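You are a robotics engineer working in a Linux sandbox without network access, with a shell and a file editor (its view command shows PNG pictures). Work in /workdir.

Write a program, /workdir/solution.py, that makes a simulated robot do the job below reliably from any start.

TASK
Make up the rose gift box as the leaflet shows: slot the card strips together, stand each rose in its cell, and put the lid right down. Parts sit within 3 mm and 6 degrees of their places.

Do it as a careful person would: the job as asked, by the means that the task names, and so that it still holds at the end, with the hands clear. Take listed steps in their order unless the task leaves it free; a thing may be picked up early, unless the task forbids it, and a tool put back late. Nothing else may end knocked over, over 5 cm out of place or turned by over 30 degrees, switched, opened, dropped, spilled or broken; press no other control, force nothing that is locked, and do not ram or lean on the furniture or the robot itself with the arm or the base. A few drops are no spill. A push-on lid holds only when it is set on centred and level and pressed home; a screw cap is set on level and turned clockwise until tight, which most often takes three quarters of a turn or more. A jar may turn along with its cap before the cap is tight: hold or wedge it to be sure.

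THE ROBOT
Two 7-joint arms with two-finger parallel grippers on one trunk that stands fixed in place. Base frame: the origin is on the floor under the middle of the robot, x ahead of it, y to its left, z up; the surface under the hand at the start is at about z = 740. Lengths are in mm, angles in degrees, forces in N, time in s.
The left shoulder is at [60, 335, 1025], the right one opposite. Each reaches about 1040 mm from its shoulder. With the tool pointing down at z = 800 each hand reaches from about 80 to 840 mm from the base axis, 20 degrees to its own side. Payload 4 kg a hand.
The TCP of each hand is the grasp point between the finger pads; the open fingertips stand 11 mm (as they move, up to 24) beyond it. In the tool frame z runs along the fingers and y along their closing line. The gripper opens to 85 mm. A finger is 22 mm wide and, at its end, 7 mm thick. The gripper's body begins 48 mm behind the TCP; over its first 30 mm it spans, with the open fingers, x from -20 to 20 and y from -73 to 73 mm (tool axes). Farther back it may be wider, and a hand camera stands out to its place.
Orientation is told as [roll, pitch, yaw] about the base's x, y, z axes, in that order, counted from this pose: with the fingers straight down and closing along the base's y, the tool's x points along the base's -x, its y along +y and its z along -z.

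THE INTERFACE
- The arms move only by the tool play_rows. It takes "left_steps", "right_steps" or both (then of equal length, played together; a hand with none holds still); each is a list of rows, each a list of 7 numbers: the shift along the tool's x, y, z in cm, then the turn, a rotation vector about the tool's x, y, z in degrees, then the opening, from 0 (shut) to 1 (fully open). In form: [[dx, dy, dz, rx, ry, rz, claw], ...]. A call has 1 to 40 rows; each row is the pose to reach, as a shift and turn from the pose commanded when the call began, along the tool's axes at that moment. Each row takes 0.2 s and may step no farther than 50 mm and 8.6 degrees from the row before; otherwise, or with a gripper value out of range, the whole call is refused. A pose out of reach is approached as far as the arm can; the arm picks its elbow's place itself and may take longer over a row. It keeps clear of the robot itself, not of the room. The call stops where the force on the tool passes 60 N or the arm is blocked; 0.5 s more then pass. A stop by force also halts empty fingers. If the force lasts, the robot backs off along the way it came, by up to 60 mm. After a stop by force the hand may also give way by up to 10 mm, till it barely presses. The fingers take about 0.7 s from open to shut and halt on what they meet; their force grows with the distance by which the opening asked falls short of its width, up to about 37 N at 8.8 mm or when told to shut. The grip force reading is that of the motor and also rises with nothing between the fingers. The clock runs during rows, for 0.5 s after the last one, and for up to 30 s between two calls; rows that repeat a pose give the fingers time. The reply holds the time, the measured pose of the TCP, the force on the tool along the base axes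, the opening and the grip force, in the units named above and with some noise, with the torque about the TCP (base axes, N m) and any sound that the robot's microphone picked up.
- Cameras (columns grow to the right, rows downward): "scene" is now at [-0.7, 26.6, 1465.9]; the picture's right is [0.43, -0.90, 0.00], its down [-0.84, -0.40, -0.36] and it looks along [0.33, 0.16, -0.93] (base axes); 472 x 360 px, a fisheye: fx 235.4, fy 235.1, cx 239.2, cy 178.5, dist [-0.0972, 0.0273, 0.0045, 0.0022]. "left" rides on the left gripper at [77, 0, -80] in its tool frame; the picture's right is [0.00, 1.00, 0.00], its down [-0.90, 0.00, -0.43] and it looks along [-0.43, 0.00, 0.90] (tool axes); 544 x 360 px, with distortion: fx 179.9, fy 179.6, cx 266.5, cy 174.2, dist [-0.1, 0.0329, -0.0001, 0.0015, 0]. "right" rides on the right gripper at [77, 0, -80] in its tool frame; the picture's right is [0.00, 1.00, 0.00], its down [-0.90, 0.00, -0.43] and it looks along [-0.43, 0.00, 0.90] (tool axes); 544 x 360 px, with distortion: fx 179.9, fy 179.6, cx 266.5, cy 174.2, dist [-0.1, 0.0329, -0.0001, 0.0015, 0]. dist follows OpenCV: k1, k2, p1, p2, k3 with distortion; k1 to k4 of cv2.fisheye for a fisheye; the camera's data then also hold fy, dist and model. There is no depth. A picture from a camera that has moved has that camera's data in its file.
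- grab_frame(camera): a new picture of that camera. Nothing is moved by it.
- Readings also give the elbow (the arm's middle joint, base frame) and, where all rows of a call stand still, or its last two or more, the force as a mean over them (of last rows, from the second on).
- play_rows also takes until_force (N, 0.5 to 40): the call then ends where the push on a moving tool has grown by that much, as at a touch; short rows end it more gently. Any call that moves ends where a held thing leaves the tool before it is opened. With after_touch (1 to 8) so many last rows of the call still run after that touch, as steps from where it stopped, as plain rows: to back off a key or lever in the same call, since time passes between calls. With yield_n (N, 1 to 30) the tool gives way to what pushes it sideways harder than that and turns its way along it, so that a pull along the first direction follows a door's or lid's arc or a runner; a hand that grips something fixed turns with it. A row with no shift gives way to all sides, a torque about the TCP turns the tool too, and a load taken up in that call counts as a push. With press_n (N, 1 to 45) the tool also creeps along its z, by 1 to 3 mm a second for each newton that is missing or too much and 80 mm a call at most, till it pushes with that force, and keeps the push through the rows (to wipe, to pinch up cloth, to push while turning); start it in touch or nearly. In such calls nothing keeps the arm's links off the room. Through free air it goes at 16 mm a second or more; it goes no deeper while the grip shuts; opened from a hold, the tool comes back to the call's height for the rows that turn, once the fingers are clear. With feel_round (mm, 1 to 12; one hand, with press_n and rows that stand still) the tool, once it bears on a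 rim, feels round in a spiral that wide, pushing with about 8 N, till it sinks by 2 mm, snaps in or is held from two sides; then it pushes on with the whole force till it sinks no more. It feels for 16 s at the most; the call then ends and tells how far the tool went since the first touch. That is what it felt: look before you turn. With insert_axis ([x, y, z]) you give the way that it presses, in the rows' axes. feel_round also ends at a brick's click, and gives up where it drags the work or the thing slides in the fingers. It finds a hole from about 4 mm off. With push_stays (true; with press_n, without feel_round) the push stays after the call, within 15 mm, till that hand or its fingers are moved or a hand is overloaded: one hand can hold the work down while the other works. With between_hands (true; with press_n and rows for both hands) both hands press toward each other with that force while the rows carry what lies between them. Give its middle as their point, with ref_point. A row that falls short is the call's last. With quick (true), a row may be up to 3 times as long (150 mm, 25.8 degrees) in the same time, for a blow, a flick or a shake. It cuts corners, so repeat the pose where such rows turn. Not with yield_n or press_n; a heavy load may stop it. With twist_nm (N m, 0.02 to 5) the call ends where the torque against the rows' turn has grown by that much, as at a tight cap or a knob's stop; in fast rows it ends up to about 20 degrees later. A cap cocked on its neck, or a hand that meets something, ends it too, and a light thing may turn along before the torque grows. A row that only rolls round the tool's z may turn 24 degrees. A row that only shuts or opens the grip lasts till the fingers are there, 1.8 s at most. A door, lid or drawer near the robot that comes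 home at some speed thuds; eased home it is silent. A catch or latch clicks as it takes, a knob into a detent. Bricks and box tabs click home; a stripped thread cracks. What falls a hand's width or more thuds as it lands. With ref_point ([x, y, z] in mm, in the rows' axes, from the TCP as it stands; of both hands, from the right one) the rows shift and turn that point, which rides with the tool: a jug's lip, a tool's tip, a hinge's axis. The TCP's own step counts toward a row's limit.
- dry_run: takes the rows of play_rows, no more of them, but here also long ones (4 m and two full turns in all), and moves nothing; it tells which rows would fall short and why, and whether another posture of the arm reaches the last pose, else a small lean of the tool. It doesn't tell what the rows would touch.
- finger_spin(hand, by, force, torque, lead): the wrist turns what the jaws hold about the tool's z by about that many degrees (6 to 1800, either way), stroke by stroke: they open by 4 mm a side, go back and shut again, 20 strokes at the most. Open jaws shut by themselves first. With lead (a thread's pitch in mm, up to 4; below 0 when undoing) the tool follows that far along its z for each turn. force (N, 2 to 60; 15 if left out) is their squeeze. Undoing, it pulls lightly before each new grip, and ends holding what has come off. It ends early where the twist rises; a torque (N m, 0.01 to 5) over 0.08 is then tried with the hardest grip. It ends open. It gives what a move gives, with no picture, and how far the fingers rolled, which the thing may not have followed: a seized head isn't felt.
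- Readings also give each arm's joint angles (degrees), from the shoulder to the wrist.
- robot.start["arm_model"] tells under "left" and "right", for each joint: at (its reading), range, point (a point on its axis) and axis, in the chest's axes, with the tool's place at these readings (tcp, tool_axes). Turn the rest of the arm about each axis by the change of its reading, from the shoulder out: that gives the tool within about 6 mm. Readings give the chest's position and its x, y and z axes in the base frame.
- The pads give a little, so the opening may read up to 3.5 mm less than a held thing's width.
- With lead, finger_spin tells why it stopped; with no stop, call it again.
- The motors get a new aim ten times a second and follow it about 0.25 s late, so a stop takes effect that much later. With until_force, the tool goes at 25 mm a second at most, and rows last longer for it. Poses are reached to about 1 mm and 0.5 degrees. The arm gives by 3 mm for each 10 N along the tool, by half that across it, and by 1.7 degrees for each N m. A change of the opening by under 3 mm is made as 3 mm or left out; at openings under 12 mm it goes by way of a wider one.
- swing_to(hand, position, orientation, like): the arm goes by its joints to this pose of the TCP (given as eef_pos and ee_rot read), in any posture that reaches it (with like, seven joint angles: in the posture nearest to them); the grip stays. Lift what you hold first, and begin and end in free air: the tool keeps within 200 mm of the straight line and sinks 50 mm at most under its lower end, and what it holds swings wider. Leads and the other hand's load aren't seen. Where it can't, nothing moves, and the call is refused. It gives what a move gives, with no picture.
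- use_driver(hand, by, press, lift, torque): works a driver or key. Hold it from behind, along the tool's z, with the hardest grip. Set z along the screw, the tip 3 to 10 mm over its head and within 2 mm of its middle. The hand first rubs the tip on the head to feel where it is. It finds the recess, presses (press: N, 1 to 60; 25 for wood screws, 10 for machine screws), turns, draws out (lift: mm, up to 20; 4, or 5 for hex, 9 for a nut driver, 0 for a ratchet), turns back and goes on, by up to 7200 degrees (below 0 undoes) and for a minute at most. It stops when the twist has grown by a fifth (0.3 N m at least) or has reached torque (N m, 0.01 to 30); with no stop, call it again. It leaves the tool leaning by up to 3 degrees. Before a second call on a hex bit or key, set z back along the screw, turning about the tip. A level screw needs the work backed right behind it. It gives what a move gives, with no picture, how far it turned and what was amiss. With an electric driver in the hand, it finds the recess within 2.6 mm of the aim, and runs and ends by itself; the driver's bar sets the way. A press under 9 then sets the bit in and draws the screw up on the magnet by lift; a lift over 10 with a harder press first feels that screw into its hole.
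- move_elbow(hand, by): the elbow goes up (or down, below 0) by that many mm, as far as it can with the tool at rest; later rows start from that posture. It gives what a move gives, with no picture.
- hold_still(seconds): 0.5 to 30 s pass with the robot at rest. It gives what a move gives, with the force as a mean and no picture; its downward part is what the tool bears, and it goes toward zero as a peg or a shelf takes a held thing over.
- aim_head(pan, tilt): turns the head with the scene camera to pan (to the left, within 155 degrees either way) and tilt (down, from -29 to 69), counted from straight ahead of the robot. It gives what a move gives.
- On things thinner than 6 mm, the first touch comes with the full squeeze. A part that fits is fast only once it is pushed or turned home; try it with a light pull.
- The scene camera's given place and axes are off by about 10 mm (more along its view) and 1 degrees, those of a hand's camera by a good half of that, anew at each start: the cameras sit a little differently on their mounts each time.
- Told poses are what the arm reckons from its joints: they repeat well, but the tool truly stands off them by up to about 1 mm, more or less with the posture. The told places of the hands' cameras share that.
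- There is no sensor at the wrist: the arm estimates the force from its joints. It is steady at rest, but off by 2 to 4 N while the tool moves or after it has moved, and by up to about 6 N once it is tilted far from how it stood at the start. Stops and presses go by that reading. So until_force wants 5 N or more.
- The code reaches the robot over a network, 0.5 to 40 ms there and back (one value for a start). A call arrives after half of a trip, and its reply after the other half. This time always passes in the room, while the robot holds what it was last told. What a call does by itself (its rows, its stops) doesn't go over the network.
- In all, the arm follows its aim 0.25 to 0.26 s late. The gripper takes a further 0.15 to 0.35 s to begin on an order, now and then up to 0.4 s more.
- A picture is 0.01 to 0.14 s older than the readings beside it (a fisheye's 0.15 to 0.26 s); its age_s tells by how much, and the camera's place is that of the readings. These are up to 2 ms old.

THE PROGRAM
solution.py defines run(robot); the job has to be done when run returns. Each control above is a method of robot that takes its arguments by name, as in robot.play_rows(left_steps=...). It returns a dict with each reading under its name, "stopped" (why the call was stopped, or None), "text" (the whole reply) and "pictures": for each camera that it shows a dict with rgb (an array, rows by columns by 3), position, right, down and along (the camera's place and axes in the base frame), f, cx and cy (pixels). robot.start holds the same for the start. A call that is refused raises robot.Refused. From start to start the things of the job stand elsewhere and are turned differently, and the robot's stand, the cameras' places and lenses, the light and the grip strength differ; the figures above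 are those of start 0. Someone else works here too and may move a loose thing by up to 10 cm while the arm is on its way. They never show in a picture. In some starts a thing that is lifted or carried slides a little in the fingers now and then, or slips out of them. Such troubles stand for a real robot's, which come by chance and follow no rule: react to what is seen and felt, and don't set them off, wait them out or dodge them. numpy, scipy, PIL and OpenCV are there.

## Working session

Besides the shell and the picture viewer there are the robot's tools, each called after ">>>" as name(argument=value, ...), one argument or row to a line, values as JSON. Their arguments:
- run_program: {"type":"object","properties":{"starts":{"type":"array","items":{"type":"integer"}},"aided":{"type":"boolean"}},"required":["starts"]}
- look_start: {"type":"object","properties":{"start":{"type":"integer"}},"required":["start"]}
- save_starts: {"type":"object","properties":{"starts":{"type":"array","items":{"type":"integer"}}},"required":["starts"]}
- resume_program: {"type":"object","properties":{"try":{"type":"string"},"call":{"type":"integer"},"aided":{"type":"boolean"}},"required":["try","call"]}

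Start 0 reads:
time: 0.0
left_eef_pos: [490.7, 232.9, 1070.9]
left_ee_rot: [0.0, 0.0, 0.0]
left_ft_force: [0.0, 0.0, 0.0]
left_moment: [0.0, 0.0, 0.0]
left_grip_width: 85.3
left_finger_force: 0.0
left_joint angles: [-2.0, 19.6, -21.2, 79.5, 7.0, 82.1, 161.0]
left_elbow: [197.8, 341.0, 1422.1]
right_eef_pos: [422.7, -181.6, 1072.1]
right_ee_rot: [0.1, -0.1, -0.1]
right_ft_force: [0.0, 0.0, 0.0]
right_moment: [0.0, 0.0, 0.0]
right_grip_width: 85.3
right_finger_force: 0.0
right_joint angles: [-14.0, 16.7, -48.2, 87.8, 12.5, 80.9, 145.0]
right_elbow: [170.8, -365.1, 1429.1]
chest position: [-0.1, -0.0, 1024.8]
chest axes: [[1.0, 0.0004, 0.0], [-0.0004, 1.0, 0.0], [0.0, 0.0, 1.0]]
head pan, tilt: [25.7, 68.8]
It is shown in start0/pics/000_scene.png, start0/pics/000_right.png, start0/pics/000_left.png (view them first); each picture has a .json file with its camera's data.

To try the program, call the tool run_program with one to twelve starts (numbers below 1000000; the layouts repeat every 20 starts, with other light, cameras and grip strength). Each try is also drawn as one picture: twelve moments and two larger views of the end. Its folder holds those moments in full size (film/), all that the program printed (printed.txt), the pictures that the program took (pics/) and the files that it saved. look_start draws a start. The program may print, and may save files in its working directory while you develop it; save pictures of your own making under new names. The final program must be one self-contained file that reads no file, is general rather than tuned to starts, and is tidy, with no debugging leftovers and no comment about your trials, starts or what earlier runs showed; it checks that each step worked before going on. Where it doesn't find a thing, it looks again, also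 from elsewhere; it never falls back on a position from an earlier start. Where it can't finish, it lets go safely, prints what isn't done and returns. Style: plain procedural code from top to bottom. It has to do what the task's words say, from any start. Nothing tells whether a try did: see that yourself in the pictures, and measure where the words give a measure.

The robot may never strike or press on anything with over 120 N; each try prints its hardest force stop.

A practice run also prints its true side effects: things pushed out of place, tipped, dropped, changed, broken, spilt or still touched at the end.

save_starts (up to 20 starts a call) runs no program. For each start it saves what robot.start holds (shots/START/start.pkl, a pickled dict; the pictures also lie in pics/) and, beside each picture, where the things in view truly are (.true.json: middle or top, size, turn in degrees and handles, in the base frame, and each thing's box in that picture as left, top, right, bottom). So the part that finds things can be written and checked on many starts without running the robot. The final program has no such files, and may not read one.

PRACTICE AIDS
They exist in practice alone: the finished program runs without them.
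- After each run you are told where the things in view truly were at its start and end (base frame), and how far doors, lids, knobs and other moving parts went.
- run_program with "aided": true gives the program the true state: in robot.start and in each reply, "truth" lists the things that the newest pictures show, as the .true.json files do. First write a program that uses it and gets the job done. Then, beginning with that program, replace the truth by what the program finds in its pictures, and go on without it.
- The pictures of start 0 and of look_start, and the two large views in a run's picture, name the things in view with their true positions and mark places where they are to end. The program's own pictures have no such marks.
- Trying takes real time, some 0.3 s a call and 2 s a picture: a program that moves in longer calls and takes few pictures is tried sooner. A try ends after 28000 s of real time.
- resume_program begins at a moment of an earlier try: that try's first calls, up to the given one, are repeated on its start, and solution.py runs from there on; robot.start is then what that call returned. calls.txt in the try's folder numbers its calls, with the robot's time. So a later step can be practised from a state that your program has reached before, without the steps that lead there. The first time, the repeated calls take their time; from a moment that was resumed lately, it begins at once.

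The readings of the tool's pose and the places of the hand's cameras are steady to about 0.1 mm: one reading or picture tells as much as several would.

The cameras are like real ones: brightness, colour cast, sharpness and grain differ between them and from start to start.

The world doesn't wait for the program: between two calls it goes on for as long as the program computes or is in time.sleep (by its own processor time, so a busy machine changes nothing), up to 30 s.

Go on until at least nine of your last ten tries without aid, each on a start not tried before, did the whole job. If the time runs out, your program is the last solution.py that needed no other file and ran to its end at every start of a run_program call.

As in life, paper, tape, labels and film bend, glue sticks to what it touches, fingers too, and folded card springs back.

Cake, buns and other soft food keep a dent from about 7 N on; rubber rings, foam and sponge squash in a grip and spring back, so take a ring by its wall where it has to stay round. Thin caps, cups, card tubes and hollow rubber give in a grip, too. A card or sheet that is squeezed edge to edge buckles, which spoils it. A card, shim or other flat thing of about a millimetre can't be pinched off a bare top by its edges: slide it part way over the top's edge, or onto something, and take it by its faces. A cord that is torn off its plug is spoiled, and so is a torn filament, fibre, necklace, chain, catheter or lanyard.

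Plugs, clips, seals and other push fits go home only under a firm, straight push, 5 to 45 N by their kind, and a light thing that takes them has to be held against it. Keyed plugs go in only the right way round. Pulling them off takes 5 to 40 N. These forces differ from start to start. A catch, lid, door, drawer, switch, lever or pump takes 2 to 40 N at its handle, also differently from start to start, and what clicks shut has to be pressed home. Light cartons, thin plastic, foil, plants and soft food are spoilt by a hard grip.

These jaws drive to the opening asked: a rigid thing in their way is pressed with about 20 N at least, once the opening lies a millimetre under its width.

```bash
cd /workdir; ls -laR . | head -50; cat start0/pics/*.json; nproc; free -g; python3 -c "import cv2, scipy, numpy; print(cv2.__version__, scipy.__version__, numpy.__version__)"
```

```text
.:
total 16
drwxr-xr-x  4 agent agent 4096 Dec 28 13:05 .
drwxr-xr-x 22 root  root  4096 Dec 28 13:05 ..
drwxr-xr-x  2 agent agent 4096 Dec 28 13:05 pics
drwxr-xr-x  3 agent agent 4096 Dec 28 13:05 start0

./pics:
total 8
drwxr-xr-x 2 agent agent 4096 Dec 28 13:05 .
drwxr-xr-x 4 agent agent 4096 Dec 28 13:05 ..

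./start0:
total 12
drwxr-xr-x 3 agent agent 4096 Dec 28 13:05 .
drwxr-xr-x 4 agent agent 4096 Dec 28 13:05 ..
drwxr-xr-x 2 agent agent 4096 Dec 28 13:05 pics

./start0/pics:
total 780
drwxr-xr-x 2 agent agent   4096 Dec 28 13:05 .
drwxr-xr-x 3 agent agent   4096 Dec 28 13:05 ..
-rw-r--r-- 1 agent agent    268 Jan  1  1970 000_left.json
-rw-r--r-- 1 agent agent 262412 Jan  1  1970 000_left.png
-rw-r--r-- 1 agent agent    264 Jan  1  1970 000_right.json
-rw-r--r-- 1 agent agent 261140 Jan  1  1970 000_right.png
-rw-r--r-- 1 agent agent    268 Jan  1  1970 000_scene.json
-rw-r--r-- 1 agent agent 249137 Jan  1  1970 000_scene.png
{"position": [414.7, 232.8, 1150.2], "right": [0.0005, 1.0, -0.0013], "down": [0.9023, 0.0002, 0.431], "along": [0.431, -0.0014, -0.9023], "f": 179.9, "cx": 266.5, "cy": 174.2, "fy": 179.6, "dist": [-0.1, 0.0329, -0.0001, 0.0015, 0], "model": "radial", "age_s": 0.055}{"position": [345.7, -182.1, 1151.7], "right": [0.0019, 1.0, 0.0009], "down": [0.902, -0.002, 0.4318], "along": [0.4318, 0.0, -0.902], "f": 179.9, "cx": 266.5, "cy": 174.2, "fy": 179.6, "dist": [-0.1, 0.0329, -0.0001, 0.0015, 0], "model": "radial", "age_s": 0.042}{"position": [-0.7, 26.6, 1465.9], "right": [0.4335, -0.9011, 0.0], "down": [-0.8399, -0.4041, -0.3624], "along": [0.3265, 0.1571, -0.932], "f": 235.4, "cx": 239.2, "cy": 178.5, "fy": 235.1, "dist": [-0.0972, 0.0273, 0.0045, 0.0022], "model": "fisheye", "age_s": 0.19}2
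               total        used        free      shared  buff/cache   available
Mem:               3           0           3           0           0           3
Swap:              0           0           0
4.12.0 1.16.1 2.3.5
```

View /workdir/start0/pics/000_scene.png

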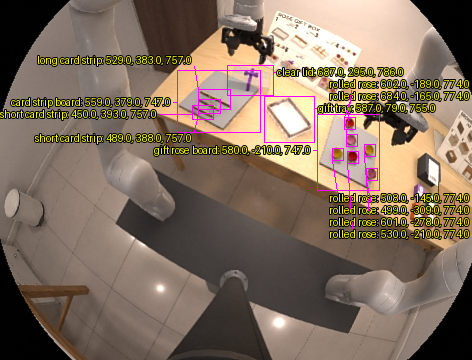

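View /workdir/start0/pics/000_right.png

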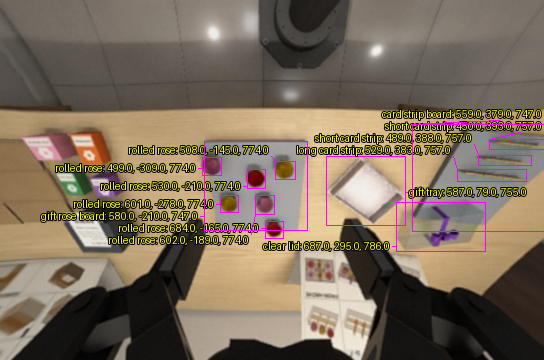

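View /workdir/start0/pics/000_left.png

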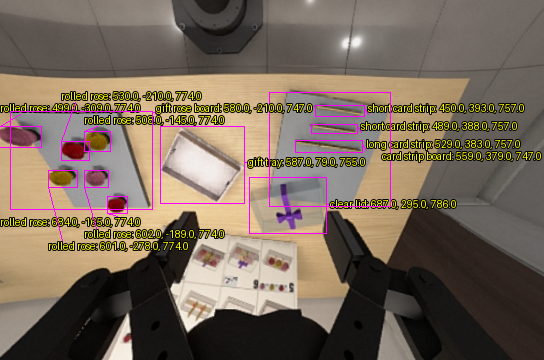

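>>> save_starts(
  starts=[0,1,2,3,4,5,6,7,8,9,10,11,12,13,14,15,16,17,18,19],
)

```text
shots/0: start.pkl, pics/000_scene.true.json, pics/000_right.true.json, pics/000_left.true.json
shots/1: start.pkl, pics/000_scene.true.json, pics/000_right.true.json, pics/000_left.true.json
shots/2: start.pkl, pics/000_scene.true.json, pics/000_right.true.json, pics/000_left.true.json
shots/3: start.pkl, pics/000_scene.true.json, pics/000_right.true.json, pics/000_left.true.json
shots/4: start.pkl, pics/000_scene.true.json, pics/000_right.true.json, pics/000_left.true.json
shots/5: start.pkl, pics/000_scene.true.json, pics/000_right.true.json, pics/000_left.true.json
shots/6: start.pkl, pics/000_scene.true.json, pics/000_right.true.json, pics/000_left.true.json
shots/7: start.pkl, pics/000_scene.true.json, pics/000_right.true.json, pics/000_left.true.json
shots/8: start.pkl, pics/000_scene.true.json, pics/000_right.true.json, pics/000_left.true.json
shots/9: start.pkl, pics/000_scene.true.json, pics/000_right.true.json, pics/000_left.true.json
shots/10: start.pkl, pics/000_scene.true.json, pics/000_right.true.json, pics/000_left.true.json
shots/11: start.pkl, pics/000_scene.true.json, pics/000_right.true.json, pics/000_left.true.json
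shots/12: start.pkl, pics/000_scene.true.json, pics/000_right.true.json, pics/000_left.true.json
shots/13: start.pkl, pics/000_scene.true.json, pics/000_right.true.json, pics/000_left.true.json
shots/14: start.pkl, pics/000_scene.true.json, pics/000_right.true.json, pics/000_left.true.json
shots/15: start.pkl, pics/000_scene.true.json, pics/000_right.true.json, pics/000_left.true.json
shots/16: start.pkl, pics/000_scene.true.json, pics/000_right.true.json, pics/000_left.true.json
shots/17: start.pkl, pics/000_scene.true.json, pics/000_right.true.json, pics/000_left.true.json
shots/18: start.pkl, pics/000_scene.true.json, pics/000_right.true.json, pics/000_left.true.json
shots/19: start.pkl, pics/000_scene.true.json, pics/000_right.true.json, pics/000_left.true.json
```

>>> look_start(
  start=1,
)

```text
time: 0.0
left_eef_pos: [490.2, 234.7, 1015.0]
left_ee_rot: [0.0, 0.0, 0.0]
left_ft_force: [0.0, 0.0, 0.0]
left_moment: [0.0, 0.0, 0.0]
left_grip_width: 85.2
left_finger_force: 0.0
left_joint angles: [-6.4, 22.1, -27.1, 87.5, 10.3, 72.9, 158.0]
left_elbow: [214.1, 353.0, 1415.9]
right_eef_pos: [516.3, -169.1, 1035.9]
right_ee_rot: [0.0, 0.1, 0.0]
right_ft_force: [0.0, 0.0, 0.0]
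right_moment: [0.0, 0.0, 0.0]
right_grip_width: 85.2
right_finger_force: 0.1
right_joint angles: [-6.7, 31.3, -45.2, 75.4, 21.8, 82.0, 142.8]
right_elbow: [272.0, -362.0, 1386.9]
chest position: [-0.1, 0.0, 1024.9]
chest axes: [[1.0, 0.0, 0.0], [0.0, 1.0, 0.0], [0.0, 0.0, 1.0]]
head pan, tilt: [1.7, 57.0]
pictures: runs/002_start1/pics/000_scene.png, runs/002_start1/pics/000_right.png, runs/002_start1/pics/000_left.png
```

```bash
cd /workdir; cat shots/0/pics/000_scene.true.json; echo; ls shots/0/pics; python3 -c "
import pickle
d=pickle.load(open('shots/0/start.pkl','rb'))
for k,v in d.items():
    if k=='pictures':
        for c,p in v.items(): print(c,{a:(b if a!='rgb' else b.shape) for a,b in p.items()})
    else: print(k,v)
"
```

```text
{"time_s": 0.0, "things": [{"name": "gift tray", "centre": [587.0, 79.0, 755.0], "size": [174.0, 122.0, 30.0], "yaw": 54.0, "tilt": 0, "foot_top_z": [740.0, 770.0], "box": [264, 96, 314, 142]}, {"name": "long card strip", "centre": [529.0, 383.0, 757.0], "size": [155.0, 2.0, 26.0], "yaw": -98.0, "tilt": 0, "foot_top_z": [744.0, 770.0], "box": [198, 89, 230, 109]}, {"name": "short card strip", "centre": [489.0, 388.0, 757.0], "size": [102.0, 2.0, 26.0], "yaw": -98.0, "tilt": 0, "foot_top_z": [744.0, 770.0], "box": [198, 99, 220, 113]}, {"name": "short card strip", "centre": [450.0, 393.0, 757.0], "size": [102.0, 2.0, 26.0], "yaw": -98.0, "tilt": 0, "foot_top_z": [744.0, 770.0], "box": [192, 105, 213, 119]}, {"name": "rolled rose", "centre": [684.0, -165.0, 774.0], "size": [41.0, 41.0, 40.0], "yaw": -16.0, "tilt": 0, "foot_top_z": [754.0, 794.0], "box": [344, 117, 355, 129]}, {"name": "rolled rose", "centre": [508.0, -145.0, 774.0], "size": [41.0, 41.0, 40.0], "yaw": -88.0, "tilt": 0, "foot_top_z": [754.0, 794.0], "box": [332, 148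, 343, 160]}, {"name": "rolled rose", "centre": [602.0, -189.0, 774.0], "size": [41.0, 41.0, 40.0], "yaw": -179.0, "tilt": 0, "foot_top_z": [754.0, 794.0], "box": [346, 134, 357, 146]}, {"name": "rolled rose", "centre": [499.0, -309.0, 774.0], "size": [41.0, 41.0, 40.0], "yaw": 21.0, "tilt": 0, "foot_top_z": [754.0, 794.0], "box": [366, 168, 377, 180]}, {"name": "rolled rose", "centre": [601.0, -278.0, 774.0], "size": [41.0, 41.0, 40.0], "yaw": -122.0, "tilt": 0, "foot_top_z": [754.0, 794.0], "box": [364, 144, 375, 156]}, {"name": "rolled rose", "centre": [530.0, -210.0, 774.0], "size": [41.0, 41.0, 40.0], "yaw": -90.0, "tilt": 0, "foot_top_z": [754.0, 794.0], "box": [347, 151, 358, 163]}, {"name": "clear lid", "centre": [687.0, 295.0, 786.0], "size": [170.0, 118.0, 70.0], "yaw": 105.0, "tilt": 6, "foot_top_z": [740.0, 832.0], "box": [227, 65, 273, 95]}, {"name": "card strip board", "centre": [559.0, 379.0, 747.0], "size": [230.0, 260.0, 14.0], "yaw": -98.0, "tilt": 0, "foot_top_z": [740.0, 754.0], "box": [177, 70, 260, 132]}, {"name": "gift rose board", "centre": [580.0, -210.0, 747.0], "size": [230.0, 260.0, 14.0], "yaw": -90.0, "tilt": 0, "foot_top_z": [740.0, 754.0], "box": [317, 114, 379, 190]}]}
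000_left.json
000_left.png
000_left.true.json
000_right.json
000_right.png
000_right.true.json
000_scene.json
000_scene.png
000_scene.true.json
stopped None
text time: 0.0
left_eef_pos: [490.7, 232.9, 1070.9]
left_ee_rot: [0.0, 0.0, 0.0]
left_ft_force: [0.0, 0.0, 0.0]
left_moment: [0.0, 0.0, 0.0]
left_grip_width: 85.3
left_finger_force: 0.0
left_joint angles: [-2.0, 19.6, -21.2, 79.5, 7.0, 82.1, 161.0]
left_elbow: [197.8, 341.0, 1422.1]
right_eef_pos: [422.7, -181.6, 1072.1]
right_ee_rot: [0.1, -0.1, -0.1]
right_ft_force: [0.0, 0.0, 0.0]
right_moment: [0.0, 0.0, 0.0]
right_grip_width: 85.3
right_finger_force: 0.0
right_joint angles: [-14.0, 16.7, -48.2, 87.8, 12.5, 80.9, 145.0]
right_elbow: [170.8, -365.1, 1429.1]
chest position: [-0.1, -0.0, 1024.8]
chest axes: [[1.0, 0.0004, 0.0], [-0.0004, 1.0, 0.0], [0.0, 0.0, 1.0]]
head pan, tilt: [25.7, 68.8]
time 0.0
left_eef_pos [490.7, 232.9, 1070.9]
left_ee_rot [0.0, 0.0, 0.0]
left_ft_force [0.0, 0.0, 0.0]
left_moment [0.0, 0.0, 0.0]
left_grip_width 85.3
left_finger_force 0.0
left_joint angles [-2.0, 19.6, -21.2, 79.5, 7.0, 82.1, 161.0]
left_elbow [197.8, 341.0, 1422.1]
right_eef_pos [422.7, -181.6, 1072.1]
right_ee_rot [0.1, -0.1, -0.1]
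right_ft_force [0.0, 0.0, 0.0]
right_moment [0.0, 0.0, 0.0]
right_grip_width 85.3
right_finger_force 0.0
right_joint angles [-14.0, 16.7, -48.2, 87.8, 12.5, 80.9, 145.0]
right_elbow [170.8, -365.1, 1429.1]
chest position [-0.1, -0.0, 1024.8]
chest axes [[1.0, 0.0004, 0.0], [-0.0004, 1.0, 0.0], [0.0, 0.0, 1.0]]
head pan, tilt [25.7, 68.8]
scene {'position': array([-7.0000e-01,  2.6600e+01,  1.4659e+03]), 'right': array([ 0.4335, -0.9011,  0.    ]), 'down': array([-0.8399, -0.4041, -0.3624]), 'along': array([ 0.3265,  0.1571, -0.932 ]), 'f': 235.4, 'cx': 239.2, 'cy': 178.5, 'fy': 235.1, 'dist': array([-0.0972,  0.0273,  0.0045,  0.0022]), 'model': 'fisheye', 'age_s': 0.19, 'rgb': (360, 472, 3)}
right {'position': array([ 345.7, -182.1, 1151.7]), 'right': array([1.9e-03, 1.0e+00, 9.0e-04]), 'down': array([ 0.902 , -0.002 ,  0.4318]), 'along': array([ 0.4318,  0.    , -0.902 ]), 'f': 179.9, 'cx': 266.5, 'cy': 174.2, 'fy': 179.6, 'dist': array([-0.1   ,  0.0329, -0.0001,  0.0015,  0.    ]), 'model': 'radial', 'age_s': 0.042, 'rgb': (360, 544, 3)}
left {'position': array([ 414.7,  232.8, 1150.2]), 'right': array([ 5.0e-04,  1.0e+00, -1.3e-03]), 'down': array([9.023e-01, 2.000e-04, 4.310e-01]), 'along': array([ 0.431 , -0.0014, -0.9023]), 'f': 179.9, 'cx': 266.5, 'cy': 174.2, 'fy': 179.6, 'dist': array([-0.1   ,  0.0329, -0.0001,  0.0015,  0.    ]), 'model': 'radial', 'age_s': 0.055, 'rgb': (360, 544, 3)}
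arm_model {'left': {'at': [-2.0, 19.57, -21.15, 79.54, 7.0, 82.15, 161.01], 'range': [[-175.0, 175.0], [-126.0, 126.0], [-175.0, 175.0], [2.0, 145.0], [-175.0, 175.0], [-117.0, 117.0], [-175.0, 175.0]], 'point': [[60.0, 330.0, -128.4], [59.8, 335.4, 0.0], [130.0, 344.2, 198.2], [198.5, 340.6, 397.2], [391.8, 267.4, 369.6], [490.9, 233.1, 355.2], [491.0, 232.9, 187.8]], 'axis': [[0.0, 0.0, -1.0], [-0.0349, 0.9994, 0.0], [0.3347, 0.0117, 0.9422], [0.3072, 0.9439, -0.1208], [0.9368, -0.3223, -0.1361], [0.3253, 0.9456, -0.0001], [0.0005, -0.0002, -1.0]], 'slides': [False, False, False, False, False, False, False], 'tcp': [491.0, 232.9, 45.7], 'tool_axes': [[-1.0, 0.0, -0.0005], [0.0, 1.0, -0.0002], [0.0005, -0.0002, -1.0]]}, 'right': {'at': [-14.0, 16.74, -48.2, 87.81, 12.5, 80.94, 144.99], 'range': [[-175.0, 175.0], [-126.0, 126.0], [-175.0, 175.0], [2.0, 145.0], [-175.0, 175.0], [-117.0, 117.0], [-175.0, 175.0]], 'point': [[60.0, -330.0, -128.4], [58.7, -335.2, 0.0], [115.9, -356.1, 201.5], [171.3, -365.5, 404.3], [336.8, -242.4, 373.3], [422.4, -182.3, 356.9], [422.6, -181.8, 189.4]], 'axis': [[0.0, 0.0, 1.0], [0.242, 0.9703, 0.0], [-0.2794, 0.0697, -0.9576], [-0.5313, 0.8195, 0.2147], [-0.8098, -0.5657, 0.1552], [-0.5726, 0.8199, 0.0008], [-0.0014, -0.002, 1.0]], 'slides': [False, False, False, False, False, False, False], 'tcp': [422.8, -181.5, 47.4], 'tool_axes': [[-1.0, 0.0015, -0.0014], [0.0015, 1.0, 0.002], [0.0014, 0.002, -1.0]]}}
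```

```bash
cd /workdir; python3 -c "
from PIL import Image
for c in ['left','right','scene']:
    im=Image.open(f'shots/0/pics/000_{c}.png'); im.resize((im.width*3,im.height*3),Image.LANCZOS).save(f'/tmp/{c}.png')
"
```

```text
(no output)
```

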